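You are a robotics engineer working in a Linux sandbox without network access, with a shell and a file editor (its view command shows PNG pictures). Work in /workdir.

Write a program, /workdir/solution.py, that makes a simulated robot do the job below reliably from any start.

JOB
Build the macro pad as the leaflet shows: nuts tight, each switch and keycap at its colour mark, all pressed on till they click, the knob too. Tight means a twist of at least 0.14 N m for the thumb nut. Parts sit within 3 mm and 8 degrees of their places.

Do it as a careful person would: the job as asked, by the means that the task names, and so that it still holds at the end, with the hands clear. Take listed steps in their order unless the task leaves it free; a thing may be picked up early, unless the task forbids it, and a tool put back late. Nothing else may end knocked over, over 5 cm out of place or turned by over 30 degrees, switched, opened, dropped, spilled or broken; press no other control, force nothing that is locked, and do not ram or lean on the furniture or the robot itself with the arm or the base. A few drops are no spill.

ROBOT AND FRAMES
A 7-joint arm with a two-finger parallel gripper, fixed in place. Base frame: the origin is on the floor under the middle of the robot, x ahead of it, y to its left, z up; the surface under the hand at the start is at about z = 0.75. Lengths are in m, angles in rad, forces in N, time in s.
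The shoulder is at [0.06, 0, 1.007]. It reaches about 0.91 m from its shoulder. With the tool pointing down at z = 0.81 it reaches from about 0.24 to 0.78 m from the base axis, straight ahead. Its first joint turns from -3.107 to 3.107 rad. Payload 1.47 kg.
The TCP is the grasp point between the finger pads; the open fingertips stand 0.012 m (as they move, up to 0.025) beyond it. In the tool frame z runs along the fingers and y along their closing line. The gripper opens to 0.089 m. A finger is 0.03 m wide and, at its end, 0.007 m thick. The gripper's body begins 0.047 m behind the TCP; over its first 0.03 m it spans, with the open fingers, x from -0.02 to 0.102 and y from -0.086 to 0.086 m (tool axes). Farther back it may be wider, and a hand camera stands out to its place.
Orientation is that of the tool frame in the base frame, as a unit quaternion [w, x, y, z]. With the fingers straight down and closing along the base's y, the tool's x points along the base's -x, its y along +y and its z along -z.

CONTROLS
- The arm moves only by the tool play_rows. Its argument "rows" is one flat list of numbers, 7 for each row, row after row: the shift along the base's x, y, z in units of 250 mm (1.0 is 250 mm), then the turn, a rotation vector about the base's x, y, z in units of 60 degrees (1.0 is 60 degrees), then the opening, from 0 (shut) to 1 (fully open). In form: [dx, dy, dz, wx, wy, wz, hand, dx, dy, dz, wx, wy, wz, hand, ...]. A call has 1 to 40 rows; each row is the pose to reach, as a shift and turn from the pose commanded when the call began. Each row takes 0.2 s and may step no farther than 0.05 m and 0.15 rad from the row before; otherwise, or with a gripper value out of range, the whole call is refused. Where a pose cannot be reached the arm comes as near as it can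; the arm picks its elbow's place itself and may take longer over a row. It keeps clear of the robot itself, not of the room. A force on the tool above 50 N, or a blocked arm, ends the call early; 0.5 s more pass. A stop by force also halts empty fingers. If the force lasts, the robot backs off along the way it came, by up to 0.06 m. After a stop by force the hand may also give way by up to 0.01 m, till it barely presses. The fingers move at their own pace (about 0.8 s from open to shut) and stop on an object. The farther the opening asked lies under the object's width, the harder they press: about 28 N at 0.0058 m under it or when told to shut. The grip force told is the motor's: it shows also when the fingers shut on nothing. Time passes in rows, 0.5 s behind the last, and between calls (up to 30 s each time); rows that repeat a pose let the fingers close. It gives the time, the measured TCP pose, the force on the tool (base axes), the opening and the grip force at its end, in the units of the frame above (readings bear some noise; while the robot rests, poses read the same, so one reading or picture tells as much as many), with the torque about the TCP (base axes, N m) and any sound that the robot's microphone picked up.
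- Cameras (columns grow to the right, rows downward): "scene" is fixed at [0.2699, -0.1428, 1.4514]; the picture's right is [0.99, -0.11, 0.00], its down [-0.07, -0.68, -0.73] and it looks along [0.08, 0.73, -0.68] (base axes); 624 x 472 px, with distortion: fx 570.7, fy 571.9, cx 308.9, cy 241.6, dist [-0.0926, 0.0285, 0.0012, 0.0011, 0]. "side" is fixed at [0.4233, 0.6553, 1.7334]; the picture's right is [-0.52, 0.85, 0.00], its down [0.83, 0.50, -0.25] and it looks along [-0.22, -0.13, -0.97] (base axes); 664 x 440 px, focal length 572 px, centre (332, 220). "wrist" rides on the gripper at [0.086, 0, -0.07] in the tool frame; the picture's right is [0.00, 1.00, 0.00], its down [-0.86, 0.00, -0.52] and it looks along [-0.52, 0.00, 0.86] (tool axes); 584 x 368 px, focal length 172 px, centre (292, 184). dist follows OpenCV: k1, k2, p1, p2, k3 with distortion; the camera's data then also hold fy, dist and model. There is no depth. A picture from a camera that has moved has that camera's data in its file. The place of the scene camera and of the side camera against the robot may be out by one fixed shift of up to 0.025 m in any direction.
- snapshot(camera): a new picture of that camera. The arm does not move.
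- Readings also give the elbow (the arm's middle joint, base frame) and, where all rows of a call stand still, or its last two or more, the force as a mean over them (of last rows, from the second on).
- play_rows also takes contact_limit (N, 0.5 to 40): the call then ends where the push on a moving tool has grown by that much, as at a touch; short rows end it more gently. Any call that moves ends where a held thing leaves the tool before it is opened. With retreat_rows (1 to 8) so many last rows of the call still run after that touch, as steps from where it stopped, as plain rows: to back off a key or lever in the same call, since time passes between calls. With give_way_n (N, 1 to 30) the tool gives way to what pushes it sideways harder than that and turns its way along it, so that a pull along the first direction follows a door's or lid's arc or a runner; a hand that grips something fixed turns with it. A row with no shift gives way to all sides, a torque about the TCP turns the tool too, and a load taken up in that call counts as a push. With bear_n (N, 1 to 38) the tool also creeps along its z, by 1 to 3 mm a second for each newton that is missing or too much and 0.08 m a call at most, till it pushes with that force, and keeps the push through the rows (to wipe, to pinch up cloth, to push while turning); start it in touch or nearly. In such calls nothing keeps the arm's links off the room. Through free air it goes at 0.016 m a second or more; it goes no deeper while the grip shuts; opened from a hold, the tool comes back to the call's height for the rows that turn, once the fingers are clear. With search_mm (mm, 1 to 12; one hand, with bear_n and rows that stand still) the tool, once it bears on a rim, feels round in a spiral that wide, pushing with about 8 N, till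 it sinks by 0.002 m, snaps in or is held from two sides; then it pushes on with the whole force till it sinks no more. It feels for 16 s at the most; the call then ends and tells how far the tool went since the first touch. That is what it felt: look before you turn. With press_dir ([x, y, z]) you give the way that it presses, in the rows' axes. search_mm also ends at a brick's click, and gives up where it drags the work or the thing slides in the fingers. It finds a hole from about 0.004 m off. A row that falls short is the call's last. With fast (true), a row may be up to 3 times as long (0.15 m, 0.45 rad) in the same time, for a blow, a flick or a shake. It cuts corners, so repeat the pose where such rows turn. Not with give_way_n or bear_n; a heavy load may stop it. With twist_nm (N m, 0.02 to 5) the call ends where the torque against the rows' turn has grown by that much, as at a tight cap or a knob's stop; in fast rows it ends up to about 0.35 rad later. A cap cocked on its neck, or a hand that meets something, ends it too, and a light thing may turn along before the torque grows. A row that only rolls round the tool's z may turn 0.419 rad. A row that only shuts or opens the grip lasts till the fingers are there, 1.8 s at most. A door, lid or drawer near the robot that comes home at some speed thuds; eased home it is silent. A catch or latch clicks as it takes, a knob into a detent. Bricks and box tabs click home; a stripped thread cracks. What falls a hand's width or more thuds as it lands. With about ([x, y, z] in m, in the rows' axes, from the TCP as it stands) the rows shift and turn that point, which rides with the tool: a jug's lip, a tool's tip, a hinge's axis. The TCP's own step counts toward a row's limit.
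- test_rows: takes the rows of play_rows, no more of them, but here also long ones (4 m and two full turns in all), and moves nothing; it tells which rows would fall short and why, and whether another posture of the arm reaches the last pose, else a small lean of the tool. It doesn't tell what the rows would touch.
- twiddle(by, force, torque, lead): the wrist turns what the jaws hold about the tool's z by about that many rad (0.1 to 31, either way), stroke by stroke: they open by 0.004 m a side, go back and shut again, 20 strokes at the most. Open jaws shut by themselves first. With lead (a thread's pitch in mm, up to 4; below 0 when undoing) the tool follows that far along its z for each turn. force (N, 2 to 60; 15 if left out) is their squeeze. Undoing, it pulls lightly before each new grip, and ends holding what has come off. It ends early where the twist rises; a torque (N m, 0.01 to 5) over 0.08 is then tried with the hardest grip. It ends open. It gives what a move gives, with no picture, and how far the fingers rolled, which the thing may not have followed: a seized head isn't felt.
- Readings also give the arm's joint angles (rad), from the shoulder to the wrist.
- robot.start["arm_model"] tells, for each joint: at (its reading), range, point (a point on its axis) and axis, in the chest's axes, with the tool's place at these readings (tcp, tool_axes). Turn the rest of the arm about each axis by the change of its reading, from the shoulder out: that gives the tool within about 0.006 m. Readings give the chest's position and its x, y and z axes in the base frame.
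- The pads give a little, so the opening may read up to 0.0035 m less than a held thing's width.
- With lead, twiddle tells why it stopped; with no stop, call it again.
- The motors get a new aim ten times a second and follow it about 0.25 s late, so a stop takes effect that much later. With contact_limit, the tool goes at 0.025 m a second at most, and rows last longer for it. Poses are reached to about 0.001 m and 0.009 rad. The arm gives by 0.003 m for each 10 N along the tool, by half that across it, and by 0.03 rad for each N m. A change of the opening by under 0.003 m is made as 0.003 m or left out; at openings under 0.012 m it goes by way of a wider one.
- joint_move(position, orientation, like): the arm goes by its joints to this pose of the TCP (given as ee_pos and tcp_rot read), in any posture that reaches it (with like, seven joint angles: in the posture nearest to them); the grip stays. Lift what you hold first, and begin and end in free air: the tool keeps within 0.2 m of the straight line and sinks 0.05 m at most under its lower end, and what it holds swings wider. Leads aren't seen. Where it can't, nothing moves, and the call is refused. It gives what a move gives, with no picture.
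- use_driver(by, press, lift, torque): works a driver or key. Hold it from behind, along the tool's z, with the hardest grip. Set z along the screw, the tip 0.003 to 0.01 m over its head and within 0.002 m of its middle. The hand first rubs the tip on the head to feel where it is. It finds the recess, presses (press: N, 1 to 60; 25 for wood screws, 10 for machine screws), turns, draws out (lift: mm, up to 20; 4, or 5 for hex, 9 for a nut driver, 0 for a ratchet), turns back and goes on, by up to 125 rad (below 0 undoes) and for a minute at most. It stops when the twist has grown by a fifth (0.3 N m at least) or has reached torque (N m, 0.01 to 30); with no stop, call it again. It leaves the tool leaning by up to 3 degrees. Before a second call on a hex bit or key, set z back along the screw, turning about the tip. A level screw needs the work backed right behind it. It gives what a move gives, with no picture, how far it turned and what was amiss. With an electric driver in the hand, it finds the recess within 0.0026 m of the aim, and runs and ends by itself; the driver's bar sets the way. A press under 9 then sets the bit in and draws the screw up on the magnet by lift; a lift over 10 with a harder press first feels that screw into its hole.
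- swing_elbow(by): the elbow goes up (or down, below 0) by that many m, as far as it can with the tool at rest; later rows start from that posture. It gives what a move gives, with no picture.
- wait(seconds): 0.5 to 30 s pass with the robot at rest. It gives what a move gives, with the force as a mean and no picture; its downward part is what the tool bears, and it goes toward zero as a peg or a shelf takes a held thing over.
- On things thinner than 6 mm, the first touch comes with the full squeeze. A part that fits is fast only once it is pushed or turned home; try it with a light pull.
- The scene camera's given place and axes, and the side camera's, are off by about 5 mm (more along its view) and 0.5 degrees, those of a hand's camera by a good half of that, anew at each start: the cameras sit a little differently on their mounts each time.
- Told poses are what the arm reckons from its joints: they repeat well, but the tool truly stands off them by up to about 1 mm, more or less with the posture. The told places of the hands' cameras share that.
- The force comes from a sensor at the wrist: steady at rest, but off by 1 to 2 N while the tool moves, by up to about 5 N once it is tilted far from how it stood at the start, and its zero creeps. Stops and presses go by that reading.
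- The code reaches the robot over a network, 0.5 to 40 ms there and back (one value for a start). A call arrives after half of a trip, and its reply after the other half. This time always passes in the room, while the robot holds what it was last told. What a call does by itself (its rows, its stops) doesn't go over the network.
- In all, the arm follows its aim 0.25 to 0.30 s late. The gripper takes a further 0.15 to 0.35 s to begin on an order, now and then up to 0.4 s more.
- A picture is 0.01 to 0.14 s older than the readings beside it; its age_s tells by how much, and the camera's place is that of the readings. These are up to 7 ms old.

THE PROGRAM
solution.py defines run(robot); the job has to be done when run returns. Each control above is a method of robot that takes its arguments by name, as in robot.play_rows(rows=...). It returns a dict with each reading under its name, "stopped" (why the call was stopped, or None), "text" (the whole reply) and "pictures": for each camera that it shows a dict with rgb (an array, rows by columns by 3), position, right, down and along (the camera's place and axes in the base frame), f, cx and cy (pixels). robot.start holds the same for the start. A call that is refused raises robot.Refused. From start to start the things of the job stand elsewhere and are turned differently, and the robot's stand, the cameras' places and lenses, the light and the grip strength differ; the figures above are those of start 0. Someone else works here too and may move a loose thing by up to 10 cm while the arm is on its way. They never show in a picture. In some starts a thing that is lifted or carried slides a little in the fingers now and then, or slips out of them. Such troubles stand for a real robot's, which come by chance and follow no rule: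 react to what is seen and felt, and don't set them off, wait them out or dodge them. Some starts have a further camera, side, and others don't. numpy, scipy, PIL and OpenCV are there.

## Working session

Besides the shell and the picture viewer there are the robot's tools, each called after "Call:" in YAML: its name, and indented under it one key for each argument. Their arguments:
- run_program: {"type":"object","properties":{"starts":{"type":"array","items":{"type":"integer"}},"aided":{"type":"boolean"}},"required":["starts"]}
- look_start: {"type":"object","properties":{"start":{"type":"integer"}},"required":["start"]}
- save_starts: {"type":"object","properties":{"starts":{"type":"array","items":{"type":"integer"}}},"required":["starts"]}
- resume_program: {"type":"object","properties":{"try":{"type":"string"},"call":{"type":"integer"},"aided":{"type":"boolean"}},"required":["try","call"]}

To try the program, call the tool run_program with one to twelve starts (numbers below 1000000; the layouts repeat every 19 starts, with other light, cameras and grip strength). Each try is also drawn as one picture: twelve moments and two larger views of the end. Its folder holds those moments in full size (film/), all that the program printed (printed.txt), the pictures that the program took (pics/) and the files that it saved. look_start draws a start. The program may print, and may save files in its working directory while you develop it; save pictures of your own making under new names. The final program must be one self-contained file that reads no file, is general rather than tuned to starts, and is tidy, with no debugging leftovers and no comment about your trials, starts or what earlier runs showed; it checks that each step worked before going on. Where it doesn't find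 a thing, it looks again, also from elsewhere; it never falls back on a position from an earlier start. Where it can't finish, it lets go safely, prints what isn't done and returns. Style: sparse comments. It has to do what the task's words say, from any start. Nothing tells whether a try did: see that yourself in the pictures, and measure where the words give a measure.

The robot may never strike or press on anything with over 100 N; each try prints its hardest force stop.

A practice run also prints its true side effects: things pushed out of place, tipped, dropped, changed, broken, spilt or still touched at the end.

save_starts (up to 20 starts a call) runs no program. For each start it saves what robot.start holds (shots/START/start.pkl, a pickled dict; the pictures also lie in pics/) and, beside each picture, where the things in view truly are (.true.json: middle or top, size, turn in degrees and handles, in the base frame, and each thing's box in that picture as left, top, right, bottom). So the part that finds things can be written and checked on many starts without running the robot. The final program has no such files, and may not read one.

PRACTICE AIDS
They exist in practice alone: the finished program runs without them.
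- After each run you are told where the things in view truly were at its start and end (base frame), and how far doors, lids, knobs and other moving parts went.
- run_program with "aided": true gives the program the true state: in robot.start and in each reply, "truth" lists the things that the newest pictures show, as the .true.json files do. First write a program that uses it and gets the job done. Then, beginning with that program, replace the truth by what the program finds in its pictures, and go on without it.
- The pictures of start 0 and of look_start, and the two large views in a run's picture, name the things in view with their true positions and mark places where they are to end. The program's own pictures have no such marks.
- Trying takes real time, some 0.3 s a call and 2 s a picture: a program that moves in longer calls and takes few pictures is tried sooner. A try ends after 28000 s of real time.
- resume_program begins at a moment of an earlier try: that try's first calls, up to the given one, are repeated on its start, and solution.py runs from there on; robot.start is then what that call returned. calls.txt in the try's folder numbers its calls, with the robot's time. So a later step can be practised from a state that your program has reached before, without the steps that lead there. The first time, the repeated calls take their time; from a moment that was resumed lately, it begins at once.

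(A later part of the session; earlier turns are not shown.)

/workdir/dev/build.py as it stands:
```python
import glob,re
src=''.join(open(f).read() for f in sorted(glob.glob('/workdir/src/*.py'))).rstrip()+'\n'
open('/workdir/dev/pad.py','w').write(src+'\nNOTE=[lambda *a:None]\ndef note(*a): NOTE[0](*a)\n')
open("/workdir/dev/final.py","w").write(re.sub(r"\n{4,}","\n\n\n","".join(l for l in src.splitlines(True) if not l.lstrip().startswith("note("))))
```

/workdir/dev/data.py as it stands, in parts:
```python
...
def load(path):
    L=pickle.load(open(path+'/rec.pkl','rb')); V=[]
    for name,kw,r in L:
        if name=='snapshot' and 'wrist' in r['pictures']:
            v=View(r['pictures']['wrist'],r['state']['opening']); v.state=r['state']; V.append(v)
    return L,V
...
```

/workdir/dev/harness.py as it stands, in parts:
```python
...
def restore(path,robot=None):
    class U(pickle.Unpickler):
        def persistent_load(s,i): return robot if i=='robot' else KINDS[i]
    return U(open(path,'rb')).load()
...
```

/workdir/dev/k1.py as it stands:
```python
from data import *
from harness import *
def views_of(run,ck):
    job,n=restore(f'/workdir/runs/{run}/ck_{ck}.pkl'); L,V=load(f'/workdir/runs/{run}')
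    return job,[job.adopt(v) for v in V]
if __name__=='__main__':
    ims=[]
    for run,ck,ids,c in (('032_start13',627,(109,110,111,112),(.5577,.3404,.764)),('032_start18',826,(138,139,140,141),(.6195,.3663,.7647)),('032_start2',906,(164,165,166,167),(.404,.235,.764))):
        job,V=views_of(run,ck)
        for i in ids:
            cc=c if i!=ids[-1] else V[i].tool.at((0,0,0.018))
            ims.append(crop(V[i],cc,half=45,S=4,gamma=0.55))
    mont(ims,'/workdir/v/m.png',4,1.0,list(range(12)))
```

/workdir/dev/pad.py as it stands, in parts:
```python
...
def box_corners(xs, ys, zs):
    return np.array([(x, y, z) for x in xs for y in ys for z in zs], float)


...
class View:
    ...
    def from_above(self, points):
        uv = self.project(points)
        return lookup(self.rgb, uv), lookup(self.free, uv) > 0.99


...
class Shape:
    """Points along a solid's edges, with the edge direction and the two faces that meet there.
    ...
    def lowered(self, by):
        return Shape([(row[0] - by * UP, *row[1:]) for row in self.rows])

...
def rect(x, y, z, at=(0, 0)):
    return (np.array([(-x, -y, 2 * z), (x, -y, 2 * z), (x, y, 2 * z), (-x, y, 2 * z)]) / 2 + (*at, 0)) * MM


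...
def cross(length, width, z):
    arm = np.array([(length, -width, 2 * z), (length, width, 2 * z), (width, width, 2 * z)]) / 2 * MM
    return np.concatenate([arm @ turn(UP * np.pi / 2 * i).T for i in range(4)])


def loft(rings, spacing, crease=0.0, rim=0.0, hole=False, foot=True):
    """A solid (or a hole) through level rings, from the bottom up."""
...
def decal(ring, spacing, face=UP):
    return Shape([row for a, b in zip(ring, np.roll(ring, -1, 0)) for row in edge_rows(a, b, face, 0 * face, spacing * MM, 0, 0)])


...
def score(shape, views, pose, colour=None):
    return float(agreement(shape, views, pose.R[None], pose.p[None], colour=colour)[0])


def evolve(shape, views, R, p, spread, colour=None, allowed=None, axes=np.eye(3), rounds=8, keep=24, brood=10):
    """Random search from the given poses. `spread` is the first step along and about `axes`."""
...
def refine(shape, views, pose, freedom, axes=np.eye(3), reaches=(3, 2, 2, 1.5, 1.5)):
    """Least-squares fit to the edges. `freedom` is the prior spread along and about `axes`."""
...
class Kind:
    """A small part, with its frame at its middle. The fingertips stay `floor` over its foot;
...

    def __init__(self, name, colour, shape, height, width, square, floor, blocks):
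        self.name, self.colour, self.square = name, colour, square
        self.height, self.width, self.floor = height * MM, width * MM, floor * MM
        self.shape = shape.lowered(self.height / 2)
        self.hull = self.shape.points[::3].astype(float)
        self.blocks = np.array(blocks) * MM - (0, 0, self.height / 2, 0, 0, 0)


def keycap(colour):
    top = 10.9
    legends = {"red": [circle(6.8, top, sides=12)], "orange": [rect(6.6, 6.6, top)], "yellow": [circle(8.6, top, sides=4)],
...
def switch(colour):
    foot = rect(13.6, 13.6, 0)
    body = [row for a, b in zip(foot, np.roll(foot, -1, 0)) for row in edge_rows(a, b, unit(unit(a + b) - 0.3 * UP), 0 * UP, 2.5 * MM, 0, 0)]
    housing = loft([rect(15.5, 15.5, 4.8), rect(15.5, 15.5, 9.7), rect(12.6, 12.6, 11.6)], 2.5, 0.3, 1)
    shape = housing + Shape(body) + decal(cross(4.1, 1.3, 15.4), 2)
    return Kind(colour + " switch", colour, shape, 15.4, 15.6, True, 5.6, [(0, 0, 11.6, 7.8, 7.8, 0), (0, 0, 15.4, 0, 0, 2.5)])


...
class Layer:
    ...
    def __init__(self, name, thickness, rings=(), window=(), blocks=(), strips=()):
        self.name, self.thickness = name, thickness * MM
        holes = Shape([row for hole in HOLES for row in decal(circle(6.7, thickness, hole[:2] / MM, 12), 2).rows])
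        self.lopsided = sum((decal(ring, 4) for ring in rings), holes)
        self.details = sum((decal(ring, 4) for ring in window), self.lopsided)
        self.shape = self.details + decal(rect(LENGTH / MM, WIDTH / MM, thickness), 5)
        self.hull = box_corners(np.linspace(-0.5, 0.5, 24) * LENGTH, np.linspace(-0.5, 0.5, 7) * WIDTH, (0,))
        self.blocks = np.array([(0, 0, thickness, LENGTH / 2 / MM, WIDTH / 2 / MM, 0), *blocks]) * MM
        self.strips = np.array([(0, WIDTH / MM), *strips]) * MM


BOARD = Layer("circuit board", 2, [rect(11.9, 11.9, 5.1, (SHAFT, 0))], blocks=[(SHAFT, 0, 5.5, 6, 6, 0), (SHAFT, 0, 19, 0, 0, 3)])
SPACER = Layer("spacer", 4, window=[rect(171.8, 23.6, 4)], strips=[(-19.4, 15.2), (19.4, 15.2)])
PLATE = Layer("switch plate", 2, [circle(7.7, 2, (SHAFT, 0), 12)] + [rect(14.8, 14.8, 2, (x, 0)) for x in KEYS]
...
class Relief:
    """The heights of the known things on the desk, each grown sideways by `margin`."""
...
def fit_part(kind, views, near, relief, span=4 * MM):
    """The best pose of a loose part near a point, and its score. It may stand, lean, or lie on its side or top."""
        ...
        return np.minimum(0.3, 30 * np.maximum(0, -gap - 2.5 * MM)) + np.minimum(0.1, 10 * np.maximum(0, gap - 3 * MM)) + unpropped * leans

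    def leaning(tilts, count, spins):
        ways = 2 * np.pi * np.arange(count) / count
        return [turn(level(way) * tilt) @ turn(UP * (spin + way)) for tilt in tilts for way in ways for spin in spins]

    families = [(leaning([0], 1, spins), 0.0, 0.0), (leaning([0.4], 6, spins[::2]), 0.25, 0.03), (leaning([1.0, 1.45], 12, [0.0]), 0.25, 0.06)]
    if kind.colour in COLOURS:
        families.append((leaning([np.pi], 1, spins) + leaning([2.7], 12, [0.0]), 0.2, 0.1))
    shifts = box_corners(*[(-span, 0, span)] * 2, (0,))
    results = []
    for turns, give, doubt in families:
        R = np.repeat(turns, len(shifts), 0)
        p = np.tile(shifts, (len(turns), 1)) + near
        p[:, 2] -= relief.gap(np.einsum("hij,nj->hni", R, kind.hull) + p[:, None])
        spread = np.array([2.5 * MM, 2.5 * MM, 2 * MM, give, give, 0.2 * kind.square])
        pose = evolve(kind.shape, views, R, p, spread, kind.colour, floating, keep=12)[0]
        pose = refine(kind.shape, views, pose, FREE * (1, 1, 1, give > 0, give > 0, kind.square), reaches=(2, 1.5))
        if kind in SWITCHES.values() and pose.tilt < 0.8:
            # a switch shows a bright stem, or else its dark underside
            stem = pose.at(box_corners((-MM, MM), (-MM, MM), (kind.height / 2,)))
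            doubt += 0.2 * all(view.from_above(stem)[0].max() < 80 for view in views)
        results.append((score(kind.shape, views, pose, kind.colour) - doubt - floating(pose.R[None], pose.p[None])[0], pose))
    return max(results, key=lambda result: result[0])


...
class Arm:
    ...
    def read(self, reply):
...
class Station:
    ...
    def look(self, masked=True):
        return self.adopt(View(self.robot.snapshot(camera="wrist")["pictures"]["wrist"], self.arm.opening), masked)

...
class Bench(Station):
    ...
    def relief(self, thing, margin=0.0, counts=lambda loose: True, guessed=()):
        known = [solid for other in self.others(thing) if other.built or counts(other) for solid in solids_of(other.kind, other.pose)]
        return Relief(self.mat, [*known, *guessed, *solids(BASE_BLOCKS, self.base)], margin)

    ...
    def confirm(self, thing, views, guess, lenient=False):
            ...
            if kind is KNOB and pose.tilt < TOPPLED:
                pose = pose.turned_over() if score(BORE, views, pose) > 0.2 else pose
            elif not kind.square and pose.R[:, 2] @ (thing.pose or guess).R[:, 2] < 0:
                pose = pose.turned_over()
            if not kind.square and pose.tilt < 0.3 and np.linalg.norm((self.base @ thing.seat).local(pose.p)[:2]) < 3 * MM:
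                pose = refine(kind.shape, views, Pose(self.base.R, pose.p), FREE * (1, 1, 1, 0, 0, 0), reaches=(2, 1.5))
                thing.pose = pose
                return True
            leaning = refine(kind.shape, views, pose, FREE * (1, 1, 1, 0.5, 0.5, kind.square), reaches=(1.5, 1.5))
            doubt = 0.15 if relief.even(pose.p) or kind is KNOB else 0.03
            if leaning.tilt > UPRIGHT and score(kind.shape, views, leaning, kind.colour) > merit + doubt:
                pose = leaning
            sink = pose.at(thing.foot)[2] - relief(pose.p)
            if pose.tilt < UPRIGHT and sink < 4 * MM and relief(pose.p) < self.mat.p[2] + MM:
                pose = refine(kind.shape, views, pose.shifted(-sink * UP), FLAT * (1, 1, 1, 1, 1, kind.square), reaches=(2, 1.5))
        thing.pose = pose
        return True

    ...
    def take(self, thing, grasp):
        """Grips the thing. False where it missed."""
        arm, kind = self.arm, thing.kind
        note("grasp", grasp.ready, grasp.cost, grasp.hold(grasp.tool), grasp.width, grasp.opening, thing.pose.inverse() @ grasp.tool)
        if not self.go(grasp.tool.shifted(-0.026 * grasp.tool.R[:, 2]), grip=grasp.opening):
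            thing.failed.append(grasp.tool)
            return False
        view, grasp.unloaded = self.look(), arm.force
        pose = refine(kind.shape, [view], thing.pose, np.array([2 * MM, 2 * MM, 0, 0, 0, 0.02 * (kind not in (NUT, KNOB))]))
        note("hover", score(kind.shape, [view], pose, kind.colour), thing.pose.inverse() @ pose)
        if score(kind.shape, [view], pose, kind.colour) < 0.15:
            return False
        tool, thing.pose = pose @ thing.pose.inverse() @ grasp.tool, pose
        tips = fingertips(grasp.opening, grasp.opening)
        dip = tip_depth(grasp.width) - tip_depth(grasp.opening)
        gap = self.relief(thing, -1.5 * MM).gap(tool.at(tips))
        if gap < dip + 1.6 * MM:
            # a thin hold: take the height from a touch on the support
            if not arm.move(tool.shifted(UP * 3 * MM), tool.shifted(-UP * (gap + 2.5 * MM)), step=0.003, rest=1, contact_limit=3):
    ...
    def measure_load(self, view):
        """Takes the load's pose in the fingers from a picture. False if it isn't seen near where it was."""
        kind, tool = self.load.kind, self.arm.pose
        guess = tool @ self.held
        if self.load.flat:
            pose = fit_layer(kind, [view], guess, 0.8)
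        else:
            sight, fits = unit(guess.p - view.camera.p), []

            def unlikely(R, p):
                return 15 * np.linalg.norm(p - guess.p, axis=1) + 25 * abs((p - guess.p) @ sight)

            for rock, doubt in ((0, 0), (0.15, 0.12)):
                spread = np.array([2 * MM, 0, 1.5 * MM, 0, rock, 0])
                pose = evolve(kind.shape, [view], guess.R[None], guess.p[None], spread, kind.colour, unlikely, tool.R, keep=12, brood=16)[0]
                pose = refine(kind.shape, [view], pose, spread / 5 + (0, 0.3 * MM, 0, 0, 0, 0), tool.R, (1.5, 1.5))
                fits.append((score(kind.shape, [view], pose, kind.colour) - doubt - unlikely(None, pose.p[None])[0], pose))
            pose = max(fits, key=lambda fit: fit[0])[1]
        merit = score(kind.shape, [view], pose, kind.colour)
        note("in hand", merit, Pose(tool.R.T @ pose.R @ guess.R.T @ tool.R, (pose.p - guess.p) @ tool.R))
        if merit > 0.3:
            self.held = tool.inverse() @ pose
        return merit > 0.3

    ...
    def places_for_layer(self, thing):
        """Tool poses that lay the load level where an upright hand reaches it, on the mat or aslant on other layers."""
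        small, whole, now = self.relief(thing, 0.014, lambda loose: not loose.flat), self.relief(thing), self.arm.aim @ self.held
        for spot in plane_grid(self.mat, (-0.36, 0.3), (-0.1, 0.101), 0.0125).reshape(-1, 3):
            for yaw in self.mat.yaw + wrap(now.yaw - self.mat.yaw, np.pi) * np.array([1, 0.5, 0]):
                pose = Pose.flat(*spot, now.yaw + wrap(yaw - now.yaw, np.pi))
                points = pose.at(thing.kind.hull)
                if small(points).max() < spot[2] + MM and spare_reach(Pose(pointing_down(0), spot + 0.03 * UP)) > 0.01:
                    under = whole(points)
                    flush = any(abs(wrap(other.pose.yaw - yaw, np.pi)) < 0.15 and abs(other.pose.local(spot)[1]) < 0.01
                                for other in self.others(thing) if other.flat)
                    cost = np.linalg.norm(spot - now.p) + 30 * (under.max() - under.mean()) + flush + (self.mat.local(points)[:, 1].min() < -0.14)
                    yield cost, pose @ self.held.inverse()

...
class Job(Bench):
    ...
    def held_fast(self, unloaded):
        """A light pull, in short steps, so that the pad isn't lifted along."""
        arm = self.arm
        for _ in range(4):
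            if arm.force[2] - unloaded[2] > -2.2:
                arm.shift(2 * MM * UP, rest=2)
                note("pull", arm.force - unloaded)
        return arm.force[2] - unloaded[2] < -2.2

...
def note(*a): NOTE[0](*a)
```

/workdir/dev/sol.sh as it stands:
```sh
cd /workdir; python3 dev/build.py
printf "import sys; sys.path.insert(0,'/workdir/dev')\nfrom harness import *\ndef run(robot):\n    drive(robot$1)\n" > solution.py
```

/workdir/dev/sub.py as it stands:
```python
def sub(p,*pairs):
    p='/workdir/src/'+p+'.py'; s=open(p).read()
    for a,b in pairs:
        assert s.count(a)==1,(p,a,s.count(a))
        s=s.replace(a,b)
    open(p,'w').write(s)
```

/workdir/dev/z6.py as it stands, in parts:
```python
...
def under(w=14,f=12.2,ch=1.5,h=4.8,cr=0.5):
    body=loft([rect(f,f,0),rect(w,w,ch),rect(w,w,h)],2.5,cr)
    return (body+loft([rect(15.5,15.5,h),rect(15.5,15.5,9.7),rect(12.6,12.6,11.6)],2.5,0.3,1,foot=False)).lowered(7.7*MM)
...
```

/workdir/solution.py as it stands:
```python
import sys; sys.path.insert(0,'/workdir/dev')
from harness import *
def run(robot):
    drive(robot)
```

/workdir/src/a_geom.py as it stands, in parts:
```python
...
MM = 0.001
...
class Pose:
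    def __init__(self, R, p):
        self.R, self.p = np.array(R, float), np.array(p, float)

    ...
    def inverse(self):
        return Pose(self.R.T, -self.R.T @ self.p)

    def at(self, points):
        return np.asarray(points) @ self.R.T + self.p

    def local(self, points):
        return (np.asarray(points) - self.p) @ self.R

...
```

```bash
cd /workdir; cat > /tmp/e1.py <<'E'
import sys; sys.path.insert(0,'/workdir/dev')
from sub import sub
sub('i_job',("        return arm.force[2] - unloaded[2] < -2.2","        return arm.force[2] - unloaded[2] <= -2.2"))
sub('e_parts',
('''    def __init__(self, name, colour, shape, height, width, square, floor, blocks):''','''    def __init__(self, name, colour, shape, height, width, square, floor, blocks, underside=None):'''),
('''        self.shape = shape.lowered(self.height / 2)
''','''        self.shape, self.underside = shape.lowered(self.height / 2), (underside or shape).lowered(self.height / 2)
'''),
('''        self.blocks = np.array(blocks) * MM - (0, 0, self.height / 2, 0, 0, 0)
''','''        self.blocks = np.array(blocks) * MM - (0, 0, self.height / 2, 0, 0, 0)

    def looks(self, pose):
        return self.underside if pose.tilt > 1.9 else self.shape
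'''),
('''    housing = loft([rect(15.5, 15.5, 4.8), rect(15.5, 15.5, 9.7), rect(12.6, 12.6, 11.6)], 2.5, 0.3, 1)
    shape = housing + Shape(body) + decal(cross(4.1, 1.3, 15.4), 2)
    return Kind(colour + " switch", colour, shape, 15.4, 15.6, True, 5.6, [(0, 0, 11.6, 7.8, 7.8, 0), (0, 0, 15.4, 0, 0, 2.5)])
''','''    housing = [rect(15.5, 15.5, 4.8), rect(15.5, 15.5, 9.7), rect(12.6, 12.6, 11.6)]
    shape = loft(housing, 2.5, 0.3, 1) + Shape(body) + decal(cross(4.1, 1.3, 15.4), 2)
    underside = loft(housing, 2.5, 0.3, 1, foot=False) + loft([rect(13, 13, 0), rect(14, 14, 1.5), rect(14, 14, 4.8)], 2.5, 0.25)
    return Kind(colour + " switch", colour, shape, 15.4, 15.6, True, 5.6, [(0, 0, 11.6, 7.8, 7.8, 0), (0, 0, 15.4, 0, 0, 2.5)], underside)
'''),
('''        self.strips = np.array([(0, WIDTH / MM), *strips]) * MM
''','''        self.strips = np.array([(0, WIDTH / MM), *strips]) * MM

    def looks(self, pose):
        return self.shape
'''),
('''leaning([np.pi], 1, spins) + leaning([2.7], 12, [0.0]), 0.2, 0.1))''','''leaning([np.pi], 1, spins) + leaning([2.6], 12, [0.0]), 0.2, 0.1))'''),
('''        pose = evolve(kind.shape, views, R, p, spread, kind.colour, floating, keep=12)[0]
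        pose = refine(kind.shape, views, pose, FREE * (1, 1, 1, give > 0, give > 0, kind.square), reaches=(2, 1.5))
''','''        shape = kind.looks(Pose(R[0], p[0]))
        pose = evolve(shape, views, R, p, spread, kind.colour, floating, keep=12)[0]
        pose = refine(shape, views, pose, FREE * (1, 1, 1, give > 0, give > 0, kind.square), reaches=(2, 1.5))
'''),
('''        results.append((score(kind.shape, views, pose, kind.colour) - doubt''','''        results.append((score(shape, views, pose, kind.colour) - doubt'''),
)
sub('h_bench',
('''            leaning = refine(kind.shape, views, pose, FREE''','''            leaning = refine(kind.looks(pose), views, pose, FREE'''),
('''score(kind.shape, views, leaning, kind.colour) > merit + doubt''','''score(kind.looks(pose), views, leaning, kind.colour) > merit + doubt'''),
('''        view, grasp.unloaded = self.look(), arm.force
        pose = refine(kind.shape, [view], thing.pose,''','''        view, grasp.unloaded, shape = self.look(), arm.force, kind.looks(thing.pose)
        pose = refine(shape, [view], thing.pose,'''),
('''        note("hover", score(kind.shape, [view], pose, kind.colour), thing.pose.inverse() @ pose)
        if score(kind.shape, [view], pose, kind.colour) < 0.15:''','''        note("hover", score(shape, [view], pose, kind.colour), thing.pose.inverse() @ pose)
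        if score(shape, [view], pose, kind.colour) < 0.15:'''),
('''        guess = tool @ self.held
        if self.load.flat:''','''        guess = tool @ self.held
        shape = kind.looks(guess)
        if self.load.flat:'''),
('''                pose = evolve(kind.shape, [view], guess.R[None]''','''                pose = evolve(shape, [view], guess.R[None]'''),
('''                pose = refine(kind.shape, [view], pose, spread / 5''','''                pose = refine(shape, [view], pose, spread / 5'''),
('''                fits.append((score(kind.shape, [view], pose''','''                fits.append((score(shape, [view], pose'''),
('''        merit = score(kind.shape, [view], pose, kind.colour)
''','''        merit = score(shape, [view], pose, kind.colour)
'''),
('''        small, whole, now = self.relief(thing, 0.014, lambda loose: not loose.flat), self.relief(thing), self.arm.aim @ self.held
''','''        small, whole, now = self.relief(thing, 0.014, lambda loose: not loose.flat), self.relief(thing), self.arm.aim @ self.held
        fingers = box_corners(np.linspace(-20, 20, 5) * MM, np.outer((-1, 1), WIDTH / 2 + np.linspace(2, 13, 4) * MM).ravel(), (0,))
'''),
('''                    cost = np.linalg.norm(spot - now.p) + 30 * (under.max() - under.mean()) + flush + (self.mat.local(points)[:, 1].min() < -0.14)
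''','''                    hemmed = whole(pose.at(fingers)).max() > under.max() + 0.5 * MM
                    again = thing.tries > 0 and np.linalg.norm((spot - thing.pose.p)[:2]) < 0.02
                    cost = np.linalg.norm(spot - now.p) + 30 * (under.max() - under.mean()) + 0.3 * (hemmed + again)
                    cost += flush + (self.mat.local(points)[:, 1].min() < -0.14)
'''),
)
E
python3 /tmp/e1.py; bash dev/sol.sh ",resume='051_start156/ck_36.pkl',until=3"; grep -n "def tilt" -A3 src/a_geom.py; grep -v "  #" runs/051_start156/out.txt | cut -c1-170 | head -40
```

```text
81:    def tilt(self):
82-        return float(np.arccos(np.clip(self.R[2, 2], -1, 1)))
83-
84-
0/0 mat [380 404 756]y-45.0t[0 0]
27/12 mat [356.4 427.7 755.5]y-45.0t[0 0] 0.83 [-4.1 -2.7 6.4]y-0.1t[-0.1 0.2]
27/12 circuit board 0.76 [254.4 618.8 762.6]y131.5t[-0.4 0.4]
27/12 spacer 0.88 [234.6 454.8 762.2]y134.9t[-7.2 5.5]
27/12 switch plate 0.58 [215.2 568.9 763.5]y-44.9t[-0.4 0.4]
27/12 base 0.86 [458.8 445.2 755.5]y-45.0t[0 0]
27/12 missing []
36/16 pad 0.77 0.63 [-0.3 0.3 0]y0.1t[0 0]
36/16 bases [458.3 446.1 755.3]y-44.9t[0 0] [459.3 445.1 755.7]y-45.0t[0 0] 0.35
-- circuit board call 36 98s
40/18 confirm circuit board 0.81 [253.8 619.2 763.2]y131.6t[-0.1 -0.5]
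40/18 grasp False 8.00 1.00 6.1m 16.1m [71.9 -0.1 30.9]y-90.0t[0.3 -0.4]v
43/19 hover 0.80 [-0.4 -0.1 -0]y0.1t[-0 -0]
45/19 gripped 6.1m [-0.4 -0.2 1] -0.3m
48/20 in hand 0.78 [0.6 -0.6 0.4]y0.2t[0.4 -1.1]
48/20 set down [203.7 673 796.7]y41.7t[0.3 -0.5]v
-- circuit board call 54 110s
58/22 confirm circuit board 0.81 [252.1 620.4 762.8]y131.4t[-0.2 0.2]
58/22 grasp False 8.00 1.00 6.0m 16.0m [72 0.1 30.9]y-90.0t[-0.3 0]v
61/23 hover 0.82 [-0.3 0.4 -0]y0.1t[0 0]
63/23 gripped 6.1m [-0.4 0 2.2] -0.2m
66/24 in hand 0.80 [0.2 -0.6 0.7]y-0.2t[-0.2 -0.3]
66/24 set down [204.7 673.6 797.6]y41.5t[0.4 -0.3]v
-- circuit board call 72 124s
76/26 confirm circuit board 0.82 [251.9 620.5 762.8]y131.6t[-0.2 -0.3]
76/26 grasp False 8.00 1.00 6.1m 16.1m [71.9 -0 30.9]y-90.0t[0.1 -0.4]v
79/27 hover 0.82 [0.2 0.2 0]y0.0t[-0 -0]
81/27 gripped 6.1m [0.2 0.4 2.6] -0.2m
84/28 in hand 0.77 [0.4 -0.6 0.7]y-0.1t[0.3 -0.4]
84/28 set down [204.5 673.4 797.3]y41.6t[0.6 -0.1]v
-- circuit board call 90 137s
94/30 confirm circuit board 0.82 [251.7 620.3 762.9]y131.5t[-0.2 -0.3]
94/30 grasp False 8.00 1.00 6.1m 16.1m [71.9 -0 30.9]y-90.0t[0.1 -0.3]v
97/31 hover 0.81 [-0.2 -0.1 -0]y0.2t[-0 -0]
99/31 gripped 6.1m [-0.2 1 2.4] -0.1m
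102/32 in hand 0.79 [0.2 -0.2 -0.1]y0.3t[0.5 -0.4]
102/32 set down [203.7 673.5 796.5]y41.7t[0.2 -0.3]v
-- circuit board call 108 148s
112/34 confirm circuit board 0.83 [251.7 620.8 762.9]y131.7t[-0.1 -0.3]
112/34 grasp False 8.00 1.00 6.0m 16.0m [71.9 -0.1 30.9]y-90.0t[0.2 -0.3]v
```

Call:
resume_program:
  try: "051_start156"
  call: 36

```text
start 156: the program ran to its end; ended at 259 s after 140 calls; force stops 0; side effects: none; picture: runs/052_start156/film.png
truly, at the start (base frame, m): circuit board middle [0.255, 0.619, 0.773], turned 131.0 degrees; spacer frame middle [0.235, 0.455, 0.764], turned 135.0 degrees; switch plate middle [0.215, 0.569, 0.765], turned -45.0 degrees; thumb nut middle [0.564, 0.328, 0.761], turned 115.0 degrees; thumb nut middle [0.635, 0.346, 0.76], turned -157.0 degrees; red key switch middle [0.442, 0.336, 0.764], turned -45.0 degrees; orange key switch middle [0.351, 0.481, 0.764], turned 32.0 degrees; yellow key switch middle [0.513, 0.265, 0.764], turned -45.0 degrees; green key switch middle [0.385, 0.403, 0.764], turned 44.0 degrees; blue key switch middle [0.512, 0.31, 0.764], turned 132.0 degrees; purple key switch middle [0.438, 0.398, 0.764], turned -114.0 degrees; red keycap middle [0.345, 0.385, 0.761], turned -66.0 degrees; orange keycap middle [0.428, 0.251, 0.761], turned -45.0 degrees; yellow keycap middle [0.329, 0.265, 0.76], turned -86.0 degrees; green keycap middle [0.451, 0.205, 0.761], turned -148.0 degrees; blue keycap middle [0.279, 0.343, 0.761], turned 139.0 degrees
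truly, at the end (base frame, m): circuit board middle [0.46, 0.446, 0.779], turned -45.0 degrees; spacer frame middle [0.46, 0.445, 0.774], turned -45.0 degrees; switch plate middle [0.46, 0.445, 0.777], turned -45.0 degrees; thumb nut middle [0.564, 0.328, 0.761], turned 115.0 degrees; thumb nut middle [0.635, 0.347, 0.76], turned -157.0 degrees; red key switch middle [0.442, 0.336, 0.764], turned -45.0 degrees; orange key switch middle [0.351, 0.481, 0.764], turned 32.0 degrees; yellow key switch middle [0.513, 0.265, 0.764], turned -45.0 degrees; green key switch middle [0.385, 0.403, 0.764], turned 44.0 degrees; blue key switch middle [0.512, 0.31, 0.764], turned 132.0 degrees; purple key switch middle [0.438, 0.398, 0.764], turned -114.0 degrees; red keycap middle [0.346, 0.385, 0.761], turned -65.0 degrees; orange keycap middle [0.428, 0.251, 0.761], turned -45.0 degrees; yellow keycap middle [0.329, 0.266, 0.76], turned -86.0 degrees; green keycap middle [0.451, 0.205, 0.761], turned -148.0 degrees; blue keycap middle [0.279, 0.343, 0.761], turned 139.0 degrees
```

```bash
cd /workdir; grep -v "  #" runs/052_start156/out.txt | cut -c1-170 | head -24;  bash dev/sol.sh ",resume='051_start161/ck_363.pkl',until=7"; grep -v "  #" runs/051_start161/out.txt | cut -c1-170 | sed -n '/call 363/,$p' | head -50
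```

```text
-- circuit board call 36 0s
40/2 confirm circuit board 0.82 [254.1 619.1 762.9]y131.5t[-0.1 -0.4]
40/2 grasp False 8.00 1.00 6.0m 16.0m [71.9 -0.1 30.9]y-90.0t[0.3 -0.3]v
43/3 hover 0.82 [-0.1 0 -0]y0.0t[-0 -0]
45/3 gripped 6.1m [-0.1 -0.2 2.3] -0.2m
48/4 in hand 0.78 [0.2 -0.3 -0]y0.0t[0.3 -0.4]
48/4 set down [212.8 682.6 786.9]y41.5t[-0 -0.3]v
-- circuit board call 54 15s
58/6 confirm circuit board 0.72 [260.7 628.8 762.9]y131.4t[-0.1 0.3]
58/6 grasp True 0.0m 1.00 54.0m 64.0m [0 -0 18.8]y180.0t[0 0]v
62/7 hover 0.76 [0.2 -0.1 0]y0.0t[0 0]
64/7 gripped 54.1m [-0.2 0.6 0.2] 0.2m
70/8 pad 0.69 0.74 [0.2 -0 0]y-0.1t[0 0]
74/9 in hand 0.74 [1.2 -0.6 -0.1]y0.1t[0.6 -0]
78/9 try [0 0 0]mm [-0.2 0.4 -2.2]y0.2t[0.2 -0.3] [-1.3 0.4 -0.6] True
83/9 try [-0.2 -0.5 -0.8]mm [-0.5 0.5 -1.5]y0.2t[-0.1 -0.2] [-1.1 0.2 0.3] True
87/9 try [0.4 -0.6 -0.4]mm [-0.3 -0.6 -1.4]y-0.2t[-0.1 -0.1] [-1.8 2 -0.4] True
89/10 in hand 0.76 [-0 -0.2 0.2]y-0.0t[-0.2 -0.2]
91/10 try [0.7 0.1 0.5]mm [0.1 0.3 -0.6]y0.2t[0.2 0.1] [-1.2 0.1 0.8] True
96/10 try [-1.1 -0.2 -0.5]mm [-1 -0 -11.3]y0.3t[-0.3 -0.1] [-0.7 0.5 0.1] False
97/11 in hand 0.68 [-1.1 0.3 0.3]y0.1t[-0 0.1]
104/13 confirm circuit board 0.60 [459.3 445.4 769]y-44.7t[0.4 -0.2]
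104/13 BUILT circuit board
-- spacer call 104 53s
-- orange switch call 363 422s
368/70 confirm orange switch 0.42 [263.2 576.4 760.4]y-11.1t[73.9 -16.1]
368/70 search orange switch [364.1 369.6 767.3]y98.5t[35.1 29.3]
372/72 confirm orange switch 0.19 [367.9 360.9 774.1]y51.8t[0 0]
372/72 search orange switch [261.8 576.7 760.3]y-13.4t[74.6 -14.3]
376/74 confirm orange switch 0.39 [262 577.5 760.4]y-12.9t[82.6 -17.7]
376/74 search orange switch [335.4 608.4 787.7]y115.6t[-45.9 43.7]
380/76 confirm orange switch 0.37 [342.3 608.9 781.7]y134.6t[61.3 -61.3]v
380/76 search orange switch [320.4 344.6 755.4]y-38.8t[45.2 -39.9]
384/78 confirm orange switch 0.17 [315.2 338.7 756.7]y-19.2t[40.5 -57.1]
405/88 search orange switch [338.7 607.9 783.7]y132.4t[-45.3 47.9]
409/90 confirm orange switch 0.25 [340.8 610.6 783.8]y134.3t[62.4 -64.2]v
409/90 search orange switch [377 355.3 770.3]y54.9t[0 0]
413/92 confirm orange switch 0.46 [371.7 353.6 772.3]y55.2t[0 0]
413/92 twin 0.76
413/92 search orange switch [695.6 437.1 756.6]y162.8t[-46.6 26.3]
417/94 confirm orange switch 0.20 [696.6 441.7 754.7]y-44.8t[-62.4 59.5]v
417/94 search orange switch [262.2 571.3 761.2]y-15.0t[7.7 -5.2]v
421/96 confirm orange switch 0.37 [262.1 573.2 763.4]y166.5t[19 -9.7]v
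442/106 search orange switch [684.3 441.1 757.3]y-37.0t[-21.4 20.1]v
446/108 confirm orange switch 0.19 [679.6 437.5 760.6]y164.1t[-63.3 43.3]
446/108 search orange switch [373.9 352.8 770.7]y54.3t[0 0]
450/110 confirm orange switch 0.51 [375.3 355.9 772.7]y56.1t[0 0]
450/110 twin 0.79
450/110 search orange switch [692.4 343.5 754.7]y-46.7t[-26.3 25.5]v
454/112 confirm orange switch 0.18 [683.5 342.3 759]y-24.2t[46.7 -45.3]
454/112 search orange switch [127.6 890.8 758.2]y37.7t[0 0]
458/114 confirm orange switch 67.3m [128.8 903.8 752.8]y43.2t[0 0]
479/124 search orange switch [262.6 573.3 761]y167.3t[46.7 -10.7]v
483/126 confirm orange switch 0.38 [261.8 572.7 762.6]y-14.3t[14.5 -7.7]v
483/126 search orange switch [340.3 610.6 783.7]y135.4t[62.3 -62.6]v
483/126 twisted [0.4 0.8 1 1.8 -0.8 1 -0.5]
486/126 untwisted [1.1 0.3 0 1.7 -0 1.1 -0.9]
490/128 confirm orange switch 0.41 [341 609.7 785.2]y135.8t[-62.6 60.7]
490/128 search orange switch [383 361.8 765.7]y-34.8t[41.1 -31.4]
494/130 confirm orange switch 0.45 [379.3 351.8 772.4]y-36.0t[0 0]
494/130 search orange switch [271.1 392.8 759.1]y-70.4t[29.9 -27.3]
498/132 confirm orange switch 0.15 [276.8 392.2 757.5]y134.1t[61 -59.8]v
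519/142 search orange switch [262.1 572.2 762.2]y163.5t[11.6 -10.5]v
523/144 confirm orange switch 0.41 [262.3 577.3 760.6]y-12.7t[82.6 -17.4]
523/144 grasp False 11.78 0.84 16.3m 26.3m [-2.9 20.4 1.7]y8.2t[-83.6 -12]v
526/145 hover 0.17 [0.4 -0 0.8]y0.0t[-0 0.1]
527/145 touched [0.4 -0.2 9.7]mm 0.4m
527/145 missed 9.7m
-- orange switch call 528 513s
533/147 confirm orange switch 0.38 [262.3 573.5 762.6]y170.8t[19.7 1.2]v
533/147 search orange switch [363.7 364.8 765.7]y34.3t[32.7 34]
537/149 confirm orange switch 0.43 [370.2 354.3 774.3]y52.8t[2.8 7.2]
537/149 search orange switch [334.3 608.3 785]y121.4t[-35.9 36.5]
541/151 confirm orange switch 0.28 [339.6 609.4 785.3]y132.2t[-50.7 53.2]
```

Call:
resume_program:
  try: "051_start161"
  call: 363

```text
start 161: the program ran to its end; ended at 695 s after 83 calls; force stops 0; side effects: none; picture: runs/053_start161/film.png
truly, at the start (base frame, m): circuit board middle [0.167, 0.816, 0.774], turned -92.0 degrees; spacer frame middle [0.048, 0.63, 0.763], turned -44.0 degrees; switch plate middle [0.145, 0.711, 0.765], turned -45.0 degrees; thumb nut middle [0.502, 0.415, 0.761], turned 24.0 degrees; thumb nut middle [0.592, 0.398, 0.759], turned 116.0 degrees; red key switch middle [0.371, 0.477, 0.764], turned -45.0 degrees; orange key switch middle [0.265, 0.583, 0.764], turned -45.0 degrees; yellow key switch middle [0.434, 0.378, 0.764], turned -137.0 degrees; green key switch middle [0.308, 0.581, 0.764], turned -2.0 degrees; blue key switch middle [0.406, 0.442, 0.764], turned -45.0 degrees; purple key switch middle [0.323, 0.475, 0.764], turned -143.0 degrees; red keycap middle [0.251, 0.499, 0.761], turned -45.0 degrees; orange keycap middle [0.374, 0.352, 0.761], turned -34.0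 degrees; yellow keycap middle [0.251, 0.409, 0.759], turned 48.0 degrees; green keycap middle [0.392, 0.316, 0.761], turned 5.0 degrees; blue keycap middle [0.151, 0.509, 0.759], turned 120.0 degrees
truly, at the end (base frame, m): circuit board middle [0.389, 0.586, 0.779], turned -45.0 degrees; spacer frame middle [0.39, 0.587, 0.774], turned -45.0 degrees; switch plate middle [0.389, 0.588, 0.776], turned -45.0 degrees; thumb nut middle [0.466, 0.521, 0.783], turned 103.0 degrees; thumb nut middle [0.323, 0.664, 0.783], turned 118.0 degrees; red key switch middle [0.338, 0.638, 0.78], turned 135.0 degrees; orange key switch middle [0.354, 0.623, 0.78], turned -45.0 degrees; yellow key switch middle [0.434, 0.378, 0.764], turned -137.0 degrees; green key switch middle [0.308, 0.581, 0.764], turned -2.0 degrees; blue key switch middle [0.406, 0.442, 0.764], turned -45.0 degrees; purple key switch middle [0.323, 0.475, 0.764], turned -143.0 degrees; red keycap middle [0.251, 0.499, 0.761], turned -45.0 degrees; orange keycap middle [0.374, 0.352, 0.761], turned -34.0 degrees; yellow keycap middle [0.251, 0.409, 0.759], turned 45.0 degrees; green keycap middle [0.392, 0.316, 0.761], turned 5.0 degrees; blue keycap middle [0.15, 0.509, 0.759], turned 124.0 degrees
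```

```bash
cd /workdir; grep -v "  #" runs/053_start161/out.txt | cut -c1-170 | head -50
```

```text
-- orange switch call 363 0s
368/2 confirm orange switch 0.44 [263.4 576.9 761.1]y-11.5t[77.5 -17.2]
368/2 search orange switch [365.5 367.7 766.1]y96.1t[35 29]
372/4 confirm orange switch 0.50 [373.2 357.1 773.6]y53.7t[0 0]
372/4 twin 0.84
372/4 search orange switch [262.2 573.2 763]y168.0t[32.6 -7.2]v
376/6 confirm orange switch 0.61 [262.1 573.2 763.3]y167.9t[33 -6.3]v
376/6 grasp False 8.36 0.92 15.7m 25.7m [0.3 16.8 -10.7]y90.0t[33.6 -0.9]
379/7 hover 0.82 [-0.1 -0.1 -0]y0.1t[-0 -0.1]
380/7 touched [0.3 0.1 -0.3]mm 0.7m
382/7 gripped 15.6m [-0.3 -0.1 0.3] 0.3m
385/8 in hand 0.43 [0 0 -0.1]y-0.0t[0 0]
385/8 set down [259.4 566.7 780.9]y70.6t[59.5 -20.9]v
-- orange switch call 391 26s
391/8 twisted [1.3 0.7 -0.1 2.4 -0 -1 0.1]
394/8 untwisted [1.2 0.4 -0 1.6 0 1.1 -0]
398/10 confirm orange switch 0.67 [264.3 578.9 764.4]y161.6t[-76.2 25.4]
398/10 grasp False 8.29 0.67 15.6m 25.6m [0.1 16 10.8]y-90.0t[-80.3 0.5]v
401/11 hover 0.67 [-0.3 -0.1 0.8]y-0.0t[-0 -0]
402/11 touched [-0.1 0.3 -0.7]mm 1.2m
404/11 gripped 15.6m [-0.3 0 0.3] -0.0m
407/12 in hand 0.40 [0.1 -0 0.1]y-0.0t[0 0]
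407/12 set down [259.7 581.5 780.9]y71.0t[59.6 -20.5]v
-- orange switch call 413 44s
413/12 twisted [1.3 0.7 -0 2.3 0 -1 0]
416/12 untwisted [1.3 0.5 -0 1.5 0 1.2 -0]
420/14 confirm orange switch 0.77 [262.8 590.2 763.6]y70.7t[0 0]
420/14 grasp True 0.15 0.39 15.5m 25.5m [0 -5 23.2]y90.0t[0 0]v
423/15 hover 0.76 [0.4 -0.7 0]y0.1t[0 0]
425/15 gripped 15.6m [-0.2 -0.2 0.4] -0.1m
430/16 pad 0.71 0.67 [0.1 0.9 0]y0.4t[0 0]
430/16 in hand 0.54 [-0.5 0 -0.5]y-0.0t[0 0]
434/16 search 0.2m [1.2 -2.2 -7.3]mm False stopped in row 10: it sank and bears again, or is held from two sides;
435/16 bear -0.1m False
444/16 press 16 [-3.7 -7.1 16.3] True -0.3m
444/16 BUILT orange switch
ALL DONE
end 446 94s
```

```bash
cd /workdir; cat > dev/z7.py <<'E'
from k1 import *
import re,glob
for run in sys.argv[1:]:
    L=open(f'/workdir/runs/{run}/out.txt').read().splitlines(); job=None; V=None; out=[]
    for l in L:
        if l.startswith('--'): ck=int(l.split(' call ')[1].split()[0]); first=True; continue
        m=re.match(r'(\d+)/(\d+) confirm (\w+) switch ([\d.]+m?) \[([-\d. ]+)\]y\S+t\[(\S+) (\S+)\](v?)',l)
        if not m: continue
        job,_=restore(f'/workdir/runs/{run}/ck_{ck}.pkl')
        if V is None: _,V=views_of(run,ck)
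        n=int(m.group(2)); vs=V[n-2:n]; kind=SWITCHES[m.group(3)]; th=next(t for t in job.things if t.kind is kind)
        p=np.array(m.group(5).split(),float)/1000
        merit,pose=fit_part(kind,vs,th.pose.p if first and th.pose is not None else p,job.relief(th,-2*MM)); 
        m2,p2=fit_part(kind,vs,pose.p,job.relief(th,-2*MM))
        t=np.hypot(float(m.group(6)),float(m.group(7))); t=180-t if m.group(8) else t
        out.append(f"{m.group(3)[0]}{m.group(1)}{'*'*first}:{m.group(4)}/{t:.0f}>{merit:.2f}/{np.degrees(pose.tilt):.0f}>{m2:.2f}/{np.degrees(p2.tilt):.0f}")
        first=False
        for v in vs: v.cache={}
    print(run,' '.join(out),flush=True)
E
cd dev; (timeout 550 python3 z7.py 053_start161 051_start161 051_start201 051_start152 > /tmp/a.txt 2>&1 &  timeout 550 python3 z7.py 051_start153 046_start131 046_start132 046_start135 046_start138 046_start141 > /tmp/b.txt 2>&1; wait); cat /tmp/a.txt /tmp/b.txt | cut -c1-2500
```

```text
053_start161 o368*:0.44/79>0.44/79>0.61/147 o372:0.50/0>0.51/0>0.51/0 o376:0.61/146>0.61/146>0.60/144 o398*:0.67/80>0.67/80>0.67/80 o420*:0.77/0>0.77/0>0.77/0
051_start161 r334*:35.3m/0>0.04/0>0.02/79 r338:0.83/0>0.83/0>0.83/0 o368*:0.42/76>0.42/76>0.61/148 o372:0.19/0>0.53/0>0.53/0 o376:0.39/84>0.60/145>0.60/143 o380:0.37/93>0.37/93>0.44/87 o384:0.17/70>0.21/79>0.21/76 o409:0.25/90>0.24/90>0.25/91 o413:0.46/0>0.47/0>0.46/0 o417:0.20/94>0.19/94>0.19/94 o421:0.37/159>0.61/144>0.61/143 o446:0.19/77>0.13/58>0.23/99 o450:0.51/0>0.52/172>0.51/0 o454:0.18/65>0.15/68>0.07/0 o458:67.3m/0>0.11/31>0.15/64 o483:0.38/164>0.64/143>0.64/143 o490:0.41/87>0.39/93>0.41/87 o494:0.45/0>0.48/0>0.47/0 o498:0.15/95>0.14/91>0.15/66 o523:0.41/84>0.60/143>0.60/144 o533*:0.38/160>0.63/145>0.63/145 o537:0.43/8>0.43/0>0.44/0 o541:0.28/73>0.28/90>0.32/75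 o545:0.38/159>0.62/143>0.61/144 o574:0.34/78>0.37/76>0.24/103 o578:0.54/0>0.54/0>0.54/0 o582:0.49/78>0.62/147>0.61/147 o601*:0.41/162>0.61/144>0.61/142 o605:0.51/0>0.53/7>0.52/8 o609:0.27/103>0.36/74>0.36/74 o613:0.31/165>0.56/142>0.56/143 o617:0.17/49>0.12/0>0.16/70 o642:0.38/95>0.38/95>0.38/95 o646:0.46/0>0.46/0>0.46/0 o650:0.20/82>0.24/82>0.19/83 o654:0.33/158>0.60/144>0.60/144 o679:0.27/96>0.56/144>0.56/144 o683:0.22/90>0.27/90>0.23/89 o687:25.6m/0>0.18/94>0.17/92 o691:0.55/0>0.63/164>0.62/164 o716:0.29/80>0.27/77>0.31/100 o720:0.36/83>0.61/144>0.61/145 o724:0.27/106>0.48/0>0.48/0 o728:0.15/72>0.08/33>0.13/67 o753:0.21/108>0.28/71>0.22/108 o757:0.22/77>0.23/106>0.18/75 o761:0.51/0>0.54/169>0.52/0 o765:0.34/166>0.59/145>0.59/144 o787*:0.38/164>0.65/143>0.65/143 o791:0.48/0>0.48/0>0.48/0 o795:0.27/98>0.38/98>0.38/98 o799:0.39/163>0.65/146>0.65/146 o803:0.13/65>0.09/29>0.16/102 o828:0.51/0>0.52/163>0.52/0 o832:0.39/93>0.36/94>0.43/86 o836:0.39/166>0.61/144>0.61/144 o840:0.18/93>0.18/92>0.22/94 o865:0.20/77>0.21/78>0.20/77 o869:0.18/85>0.19/94>0.22/94 o873:0.41/0>0.43/155>0.44/0 o877:0.17/85>0.19/61>0.22/73 o902:0.39/172>0.60/148>0.61/148 o906:0.42/72>0.41/72>0.43/71 o910:0.21/69>0.21/71>0.19/70 o914:0.54/0>0.54/0>0.56/158 o939:0.20/87>0.20/93>0.23/92 o943:0.39/164>0.64/142>0.64/142 o965*:0.60/81>0.60/81>0.57/81 o986*:0.71/0>0.71/0>0.72/169 y1013*:0.80/0>0.80/0>0.80/0 g1042*:0.80/0>0.80/0>0.80/0 b1069*:0.80/0>0.80/0>0.80/0 p1100*:0.77/0>0.77/0>0.77/0
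051_start201 r326*:0.82/0>0.82/0>0.82/0 o356*:0.79/0>0.79/0>0.79/0 y385*:0.80/0>0.80/0>0.80/0 g413*:0.77/0>0.77/0>0.77/0 b442*:0.80/0>0.80/0>0.80/0 p471*:0.77/0>0.77/0>0.77/0
051_start152 r351*:0.83/0>0.83/0>0.83/0 o380*:0.80/0>0.80/0>0.81/0 y409*:0.81/0>0.81/0>0.81/0 g438*:0.77/0>0.77/0>0.77/0 g450*:0.75/0>0.75/0>0.75/0 b479*:0.80/0>0.80/0>0.80/0 p510*:0.74/0>0.74/0>0.74/0
051_start153 r351*:0.82/0>0.82/0>0.82/0 o379*:0.80/0>0.80/0>0.80/0 y408*:0.80/0>0.80/0>0.80/0 g438*:0.80/0>0.80/0>0.80/0 b467*:0.80/0>0.80/0>0.80/0 p497*:0.78/0>0.78/0>0.78/0
046_start131 r333*:0.81/0>0.81/0>0.81/0 o362*:0.78/0>0.78/0>0.78/0 y391*:0.81/0>0.81/0>0.81/0 g427*:0.77/0>0.77/0>0.76/0 b456*:0.81/0>0.81/0>0.81/0 p485*:0.77/0>0.77/0>0.77/0
046_start132 r461*:0.83/0>0.83/0>0.83/0 o484*:0.81/0>0.81/0>0.81/0 y515*:0.81/0>0.81/0>0.81/0 g545*:0.78/0>0.78/0>0.78/0 b574*:0.81/0>0.81/0>0.81/0 p598*:0.77/0>0.77/0>0.77/0
046_start135 r352*:0.82/0>0.82/0>0.82/0 o381*:0.76/0>0.76/0>0.76/0 y411*:0.80/0>0.80/0>0.80/0 g443*:0.78/0>0.78/0>0.78/0 b472*:0.80/0>0.80/0>0.80/0 p501*:0.76/0>0.76/0>0.76/0
046_start138 r396*:0.83/0>0.83/0>0.83/0 o423*:0.80/0>0.80/0>0.80/0 y450*:0.81/0>0.81/0>0.81/0 g477*:0.79/0>0.79/0>0.79/0 b506*:0.82/0>0.82/0>0.82/0 p535*:0.76/0>0.76/0>0.76/0
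046_start141 r296*:0.83/0>0.83/0>0.83/0 o325*:0.81/0>0.81/0>0.81/0 y355*:0.81/0>0.81/0>0.81/0 g386*:0.79/0>0.79/0>0.79/0 b417*:0.81/0>0.81/0>0.81/0 p444*:0.77/0>0.77/0>0.77/0
```

```bash
cd /workdir; cat > dev/z8.py <<'E'
from k1 import *
from z6 import sets
for col,vs,near,mat in sets:
    kind=SWITCHES[col]
    m,p=fit_part(kind,vs,near,Relief(mat)); m,p=max((m,p),fit_part(kind,vs,p.p,Relief(mat)),key=lambda r:r[0])
    end=p.at(box_corners((-MM,MM),(-MM,MM),(-kind.height/2,)))
    print(col,round(m,2),round(np.degrees(p.tilt)),[int(v.from_above(end)[0].max()) for v in vs],[int(v.from_above(end)[0].mean()) for v in vs])
E
cd dev; python3 z8.py
```

```text
orange 0.62 145 [35, 27] [33, 25]
orange 0.6 143 [30, 31] [28, 29]
orange 0.61 143 [34, 33] [32, 31]
orange 0.64 143 [30, 25] [28, 24]
orange 0.6 143 [36, 34] [34, 32]
orange 0.63 145 [28, 29] [26, 27]
orange 0.62 142 [34, 30] [33, 28]
orange 0.62 147 [30, 39] [27, 37]
orange 0.61 143 [29, 44] [27, 42]
orange 0.56 143 [44, 31] [43, 30]
orange 0.6 145 [51, 36] [48, 34]
orange 0.56 144 [38, 44] [36, 42]
orange 0.61 145 [55, 39] [53, 37]
orange 0.65 147 [31, 30] [28, 29]
orange 0.61 143 [30, 31] [28, 29]
orange 0.61 148 [30, 35] [28, 33]
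orange 0.64 142 [28, 31] [26, 29]
red 0.7 145 [37, 48] [36, 46]
red 0.73 143 [53, 41] [52, 39]
red 0.77 146 [35, 33] [34, 32]
red 0.73 148 [38, 26] [37, 24]
red 0.74 146 [29, 30] [27, 28]
red 0.74 145 [29, 37] [28, 36]
red 0.75 143 [35, 40] [33, 39]
red 0.75 144 [40, 28] [38, 25]
red 0.73 146 [37, 33] [34, 30]
```

```bash
cd /workdir; cat > /tmp/e2.py <<'E'
import sys; sys.path.insert(0,'/workdir/dev')
from sub import sub
sub('e_parts',
('''        if kind in SWITCHES.values() and pose.tilt < 0.8:
            # a switch shows a bright stem, or else its dark underside
            stem = pose.at(box_corners((-MM, MM), (-MM, MM), (kind.height / 2,)))
            doubt += 0.2 * all(view.from_above(stem)[0].max() < 80 for view in views)
''','''        if kind in SWITCHES.values() and abs(pose.R[2, 2]) > 0.7:
            # a switch shows a bright stem, or else its dark underside
            end = pose.at(box_corners((-MM, MM), (-MM, MM), (np.sign(pose.R[2, 2]) * kind.height / 2,)))
            doubt += 0.2 * (all(view.from_above(end)[0].max() < 80 for view in views) == (pose.R[2, 2] > 0))
'''))
sub('h_bench',
('''            merit, pose = fit_part(kind, views, guess.p, relief)
''','''            merit, pose = fit_part(kind, views, guess.p, relief)
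            if merit < 0.6:
                merit, pose = max((merit, pose), fit_part(kind, views, pose.p, relief), key=lambda fit: fit[0])
'''))
E
python3 /tmp/e2.py; bash dev/sol.sh ""; cd dev; timeout 500 python3 z7.py 051_start161 | tr ' ' '\n' | grep -E '>0\.(5|6|7|8)' | tr '\n' ' '
```

```text
r338:0.83/0>0.83/0>0.83/0 o368*:0.42/76>0.42/76>0.61/148 o372:0.19/0>0.53/0>0.53/0 o376:0.39/84>0.60/145>0.60/143 o421:0.37/159>0.61/144>0.61/143 o450:0.51/0>0.51/0>0.51/0 o483:0.38/164>0.64/143>0.64/143 o523:0.41/84>0.60/143>0.60/144 o533*:0.38/160>0.63/145>0.63/145 o545:0.38/159>0.62/143>0.61/144 o578:0.54/0>0.54/0>0.54/0 o582:0.49/78>0.62/147>0.61/147 o601*:0.41/162>0.61/144>0.61/142 o605:0.51/0>0.53/7>0.52/8 o613:0.31/165>0.56/142>0.56/143 o654:0.33/158>0.60/144>0.60/144 o679:0.27/96>0.56/144>0.56/144 o691:0.55/0>0.54/0>0.54/0 o720:0.36/83>0.61/144>0.61/145 o761:0.51/0>0.52/0>0.52/0 o765:0.34/166>0.59/145>0.59/144 o787*:0.38/164>0.65/143>0.65/143 o799:0.39/163>0.65/146>0.65/146 o828:0.51/0>0.52/0>0.52/0 o836:0.39/166>0.61/144>0.61/144 o902:0.39/172>0.60/148>0.61/148 o914:0.54/0>0.54/0>0.54/0 o943:0.39/164>0.64/142>0.64/142 o965*:0.60/81>0.60/81>0.57/81 o986*:0.71/0>0.71/0>0.70/0 y1013*:0.80/0>0.80/0>0.80/0 g1042*:0.80/0>0.80/0>0.80/0 b1069*:0.80/0>0.80/0>0.80/0 p1100*:0.77/0>0.77/0>0.77/0 
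```

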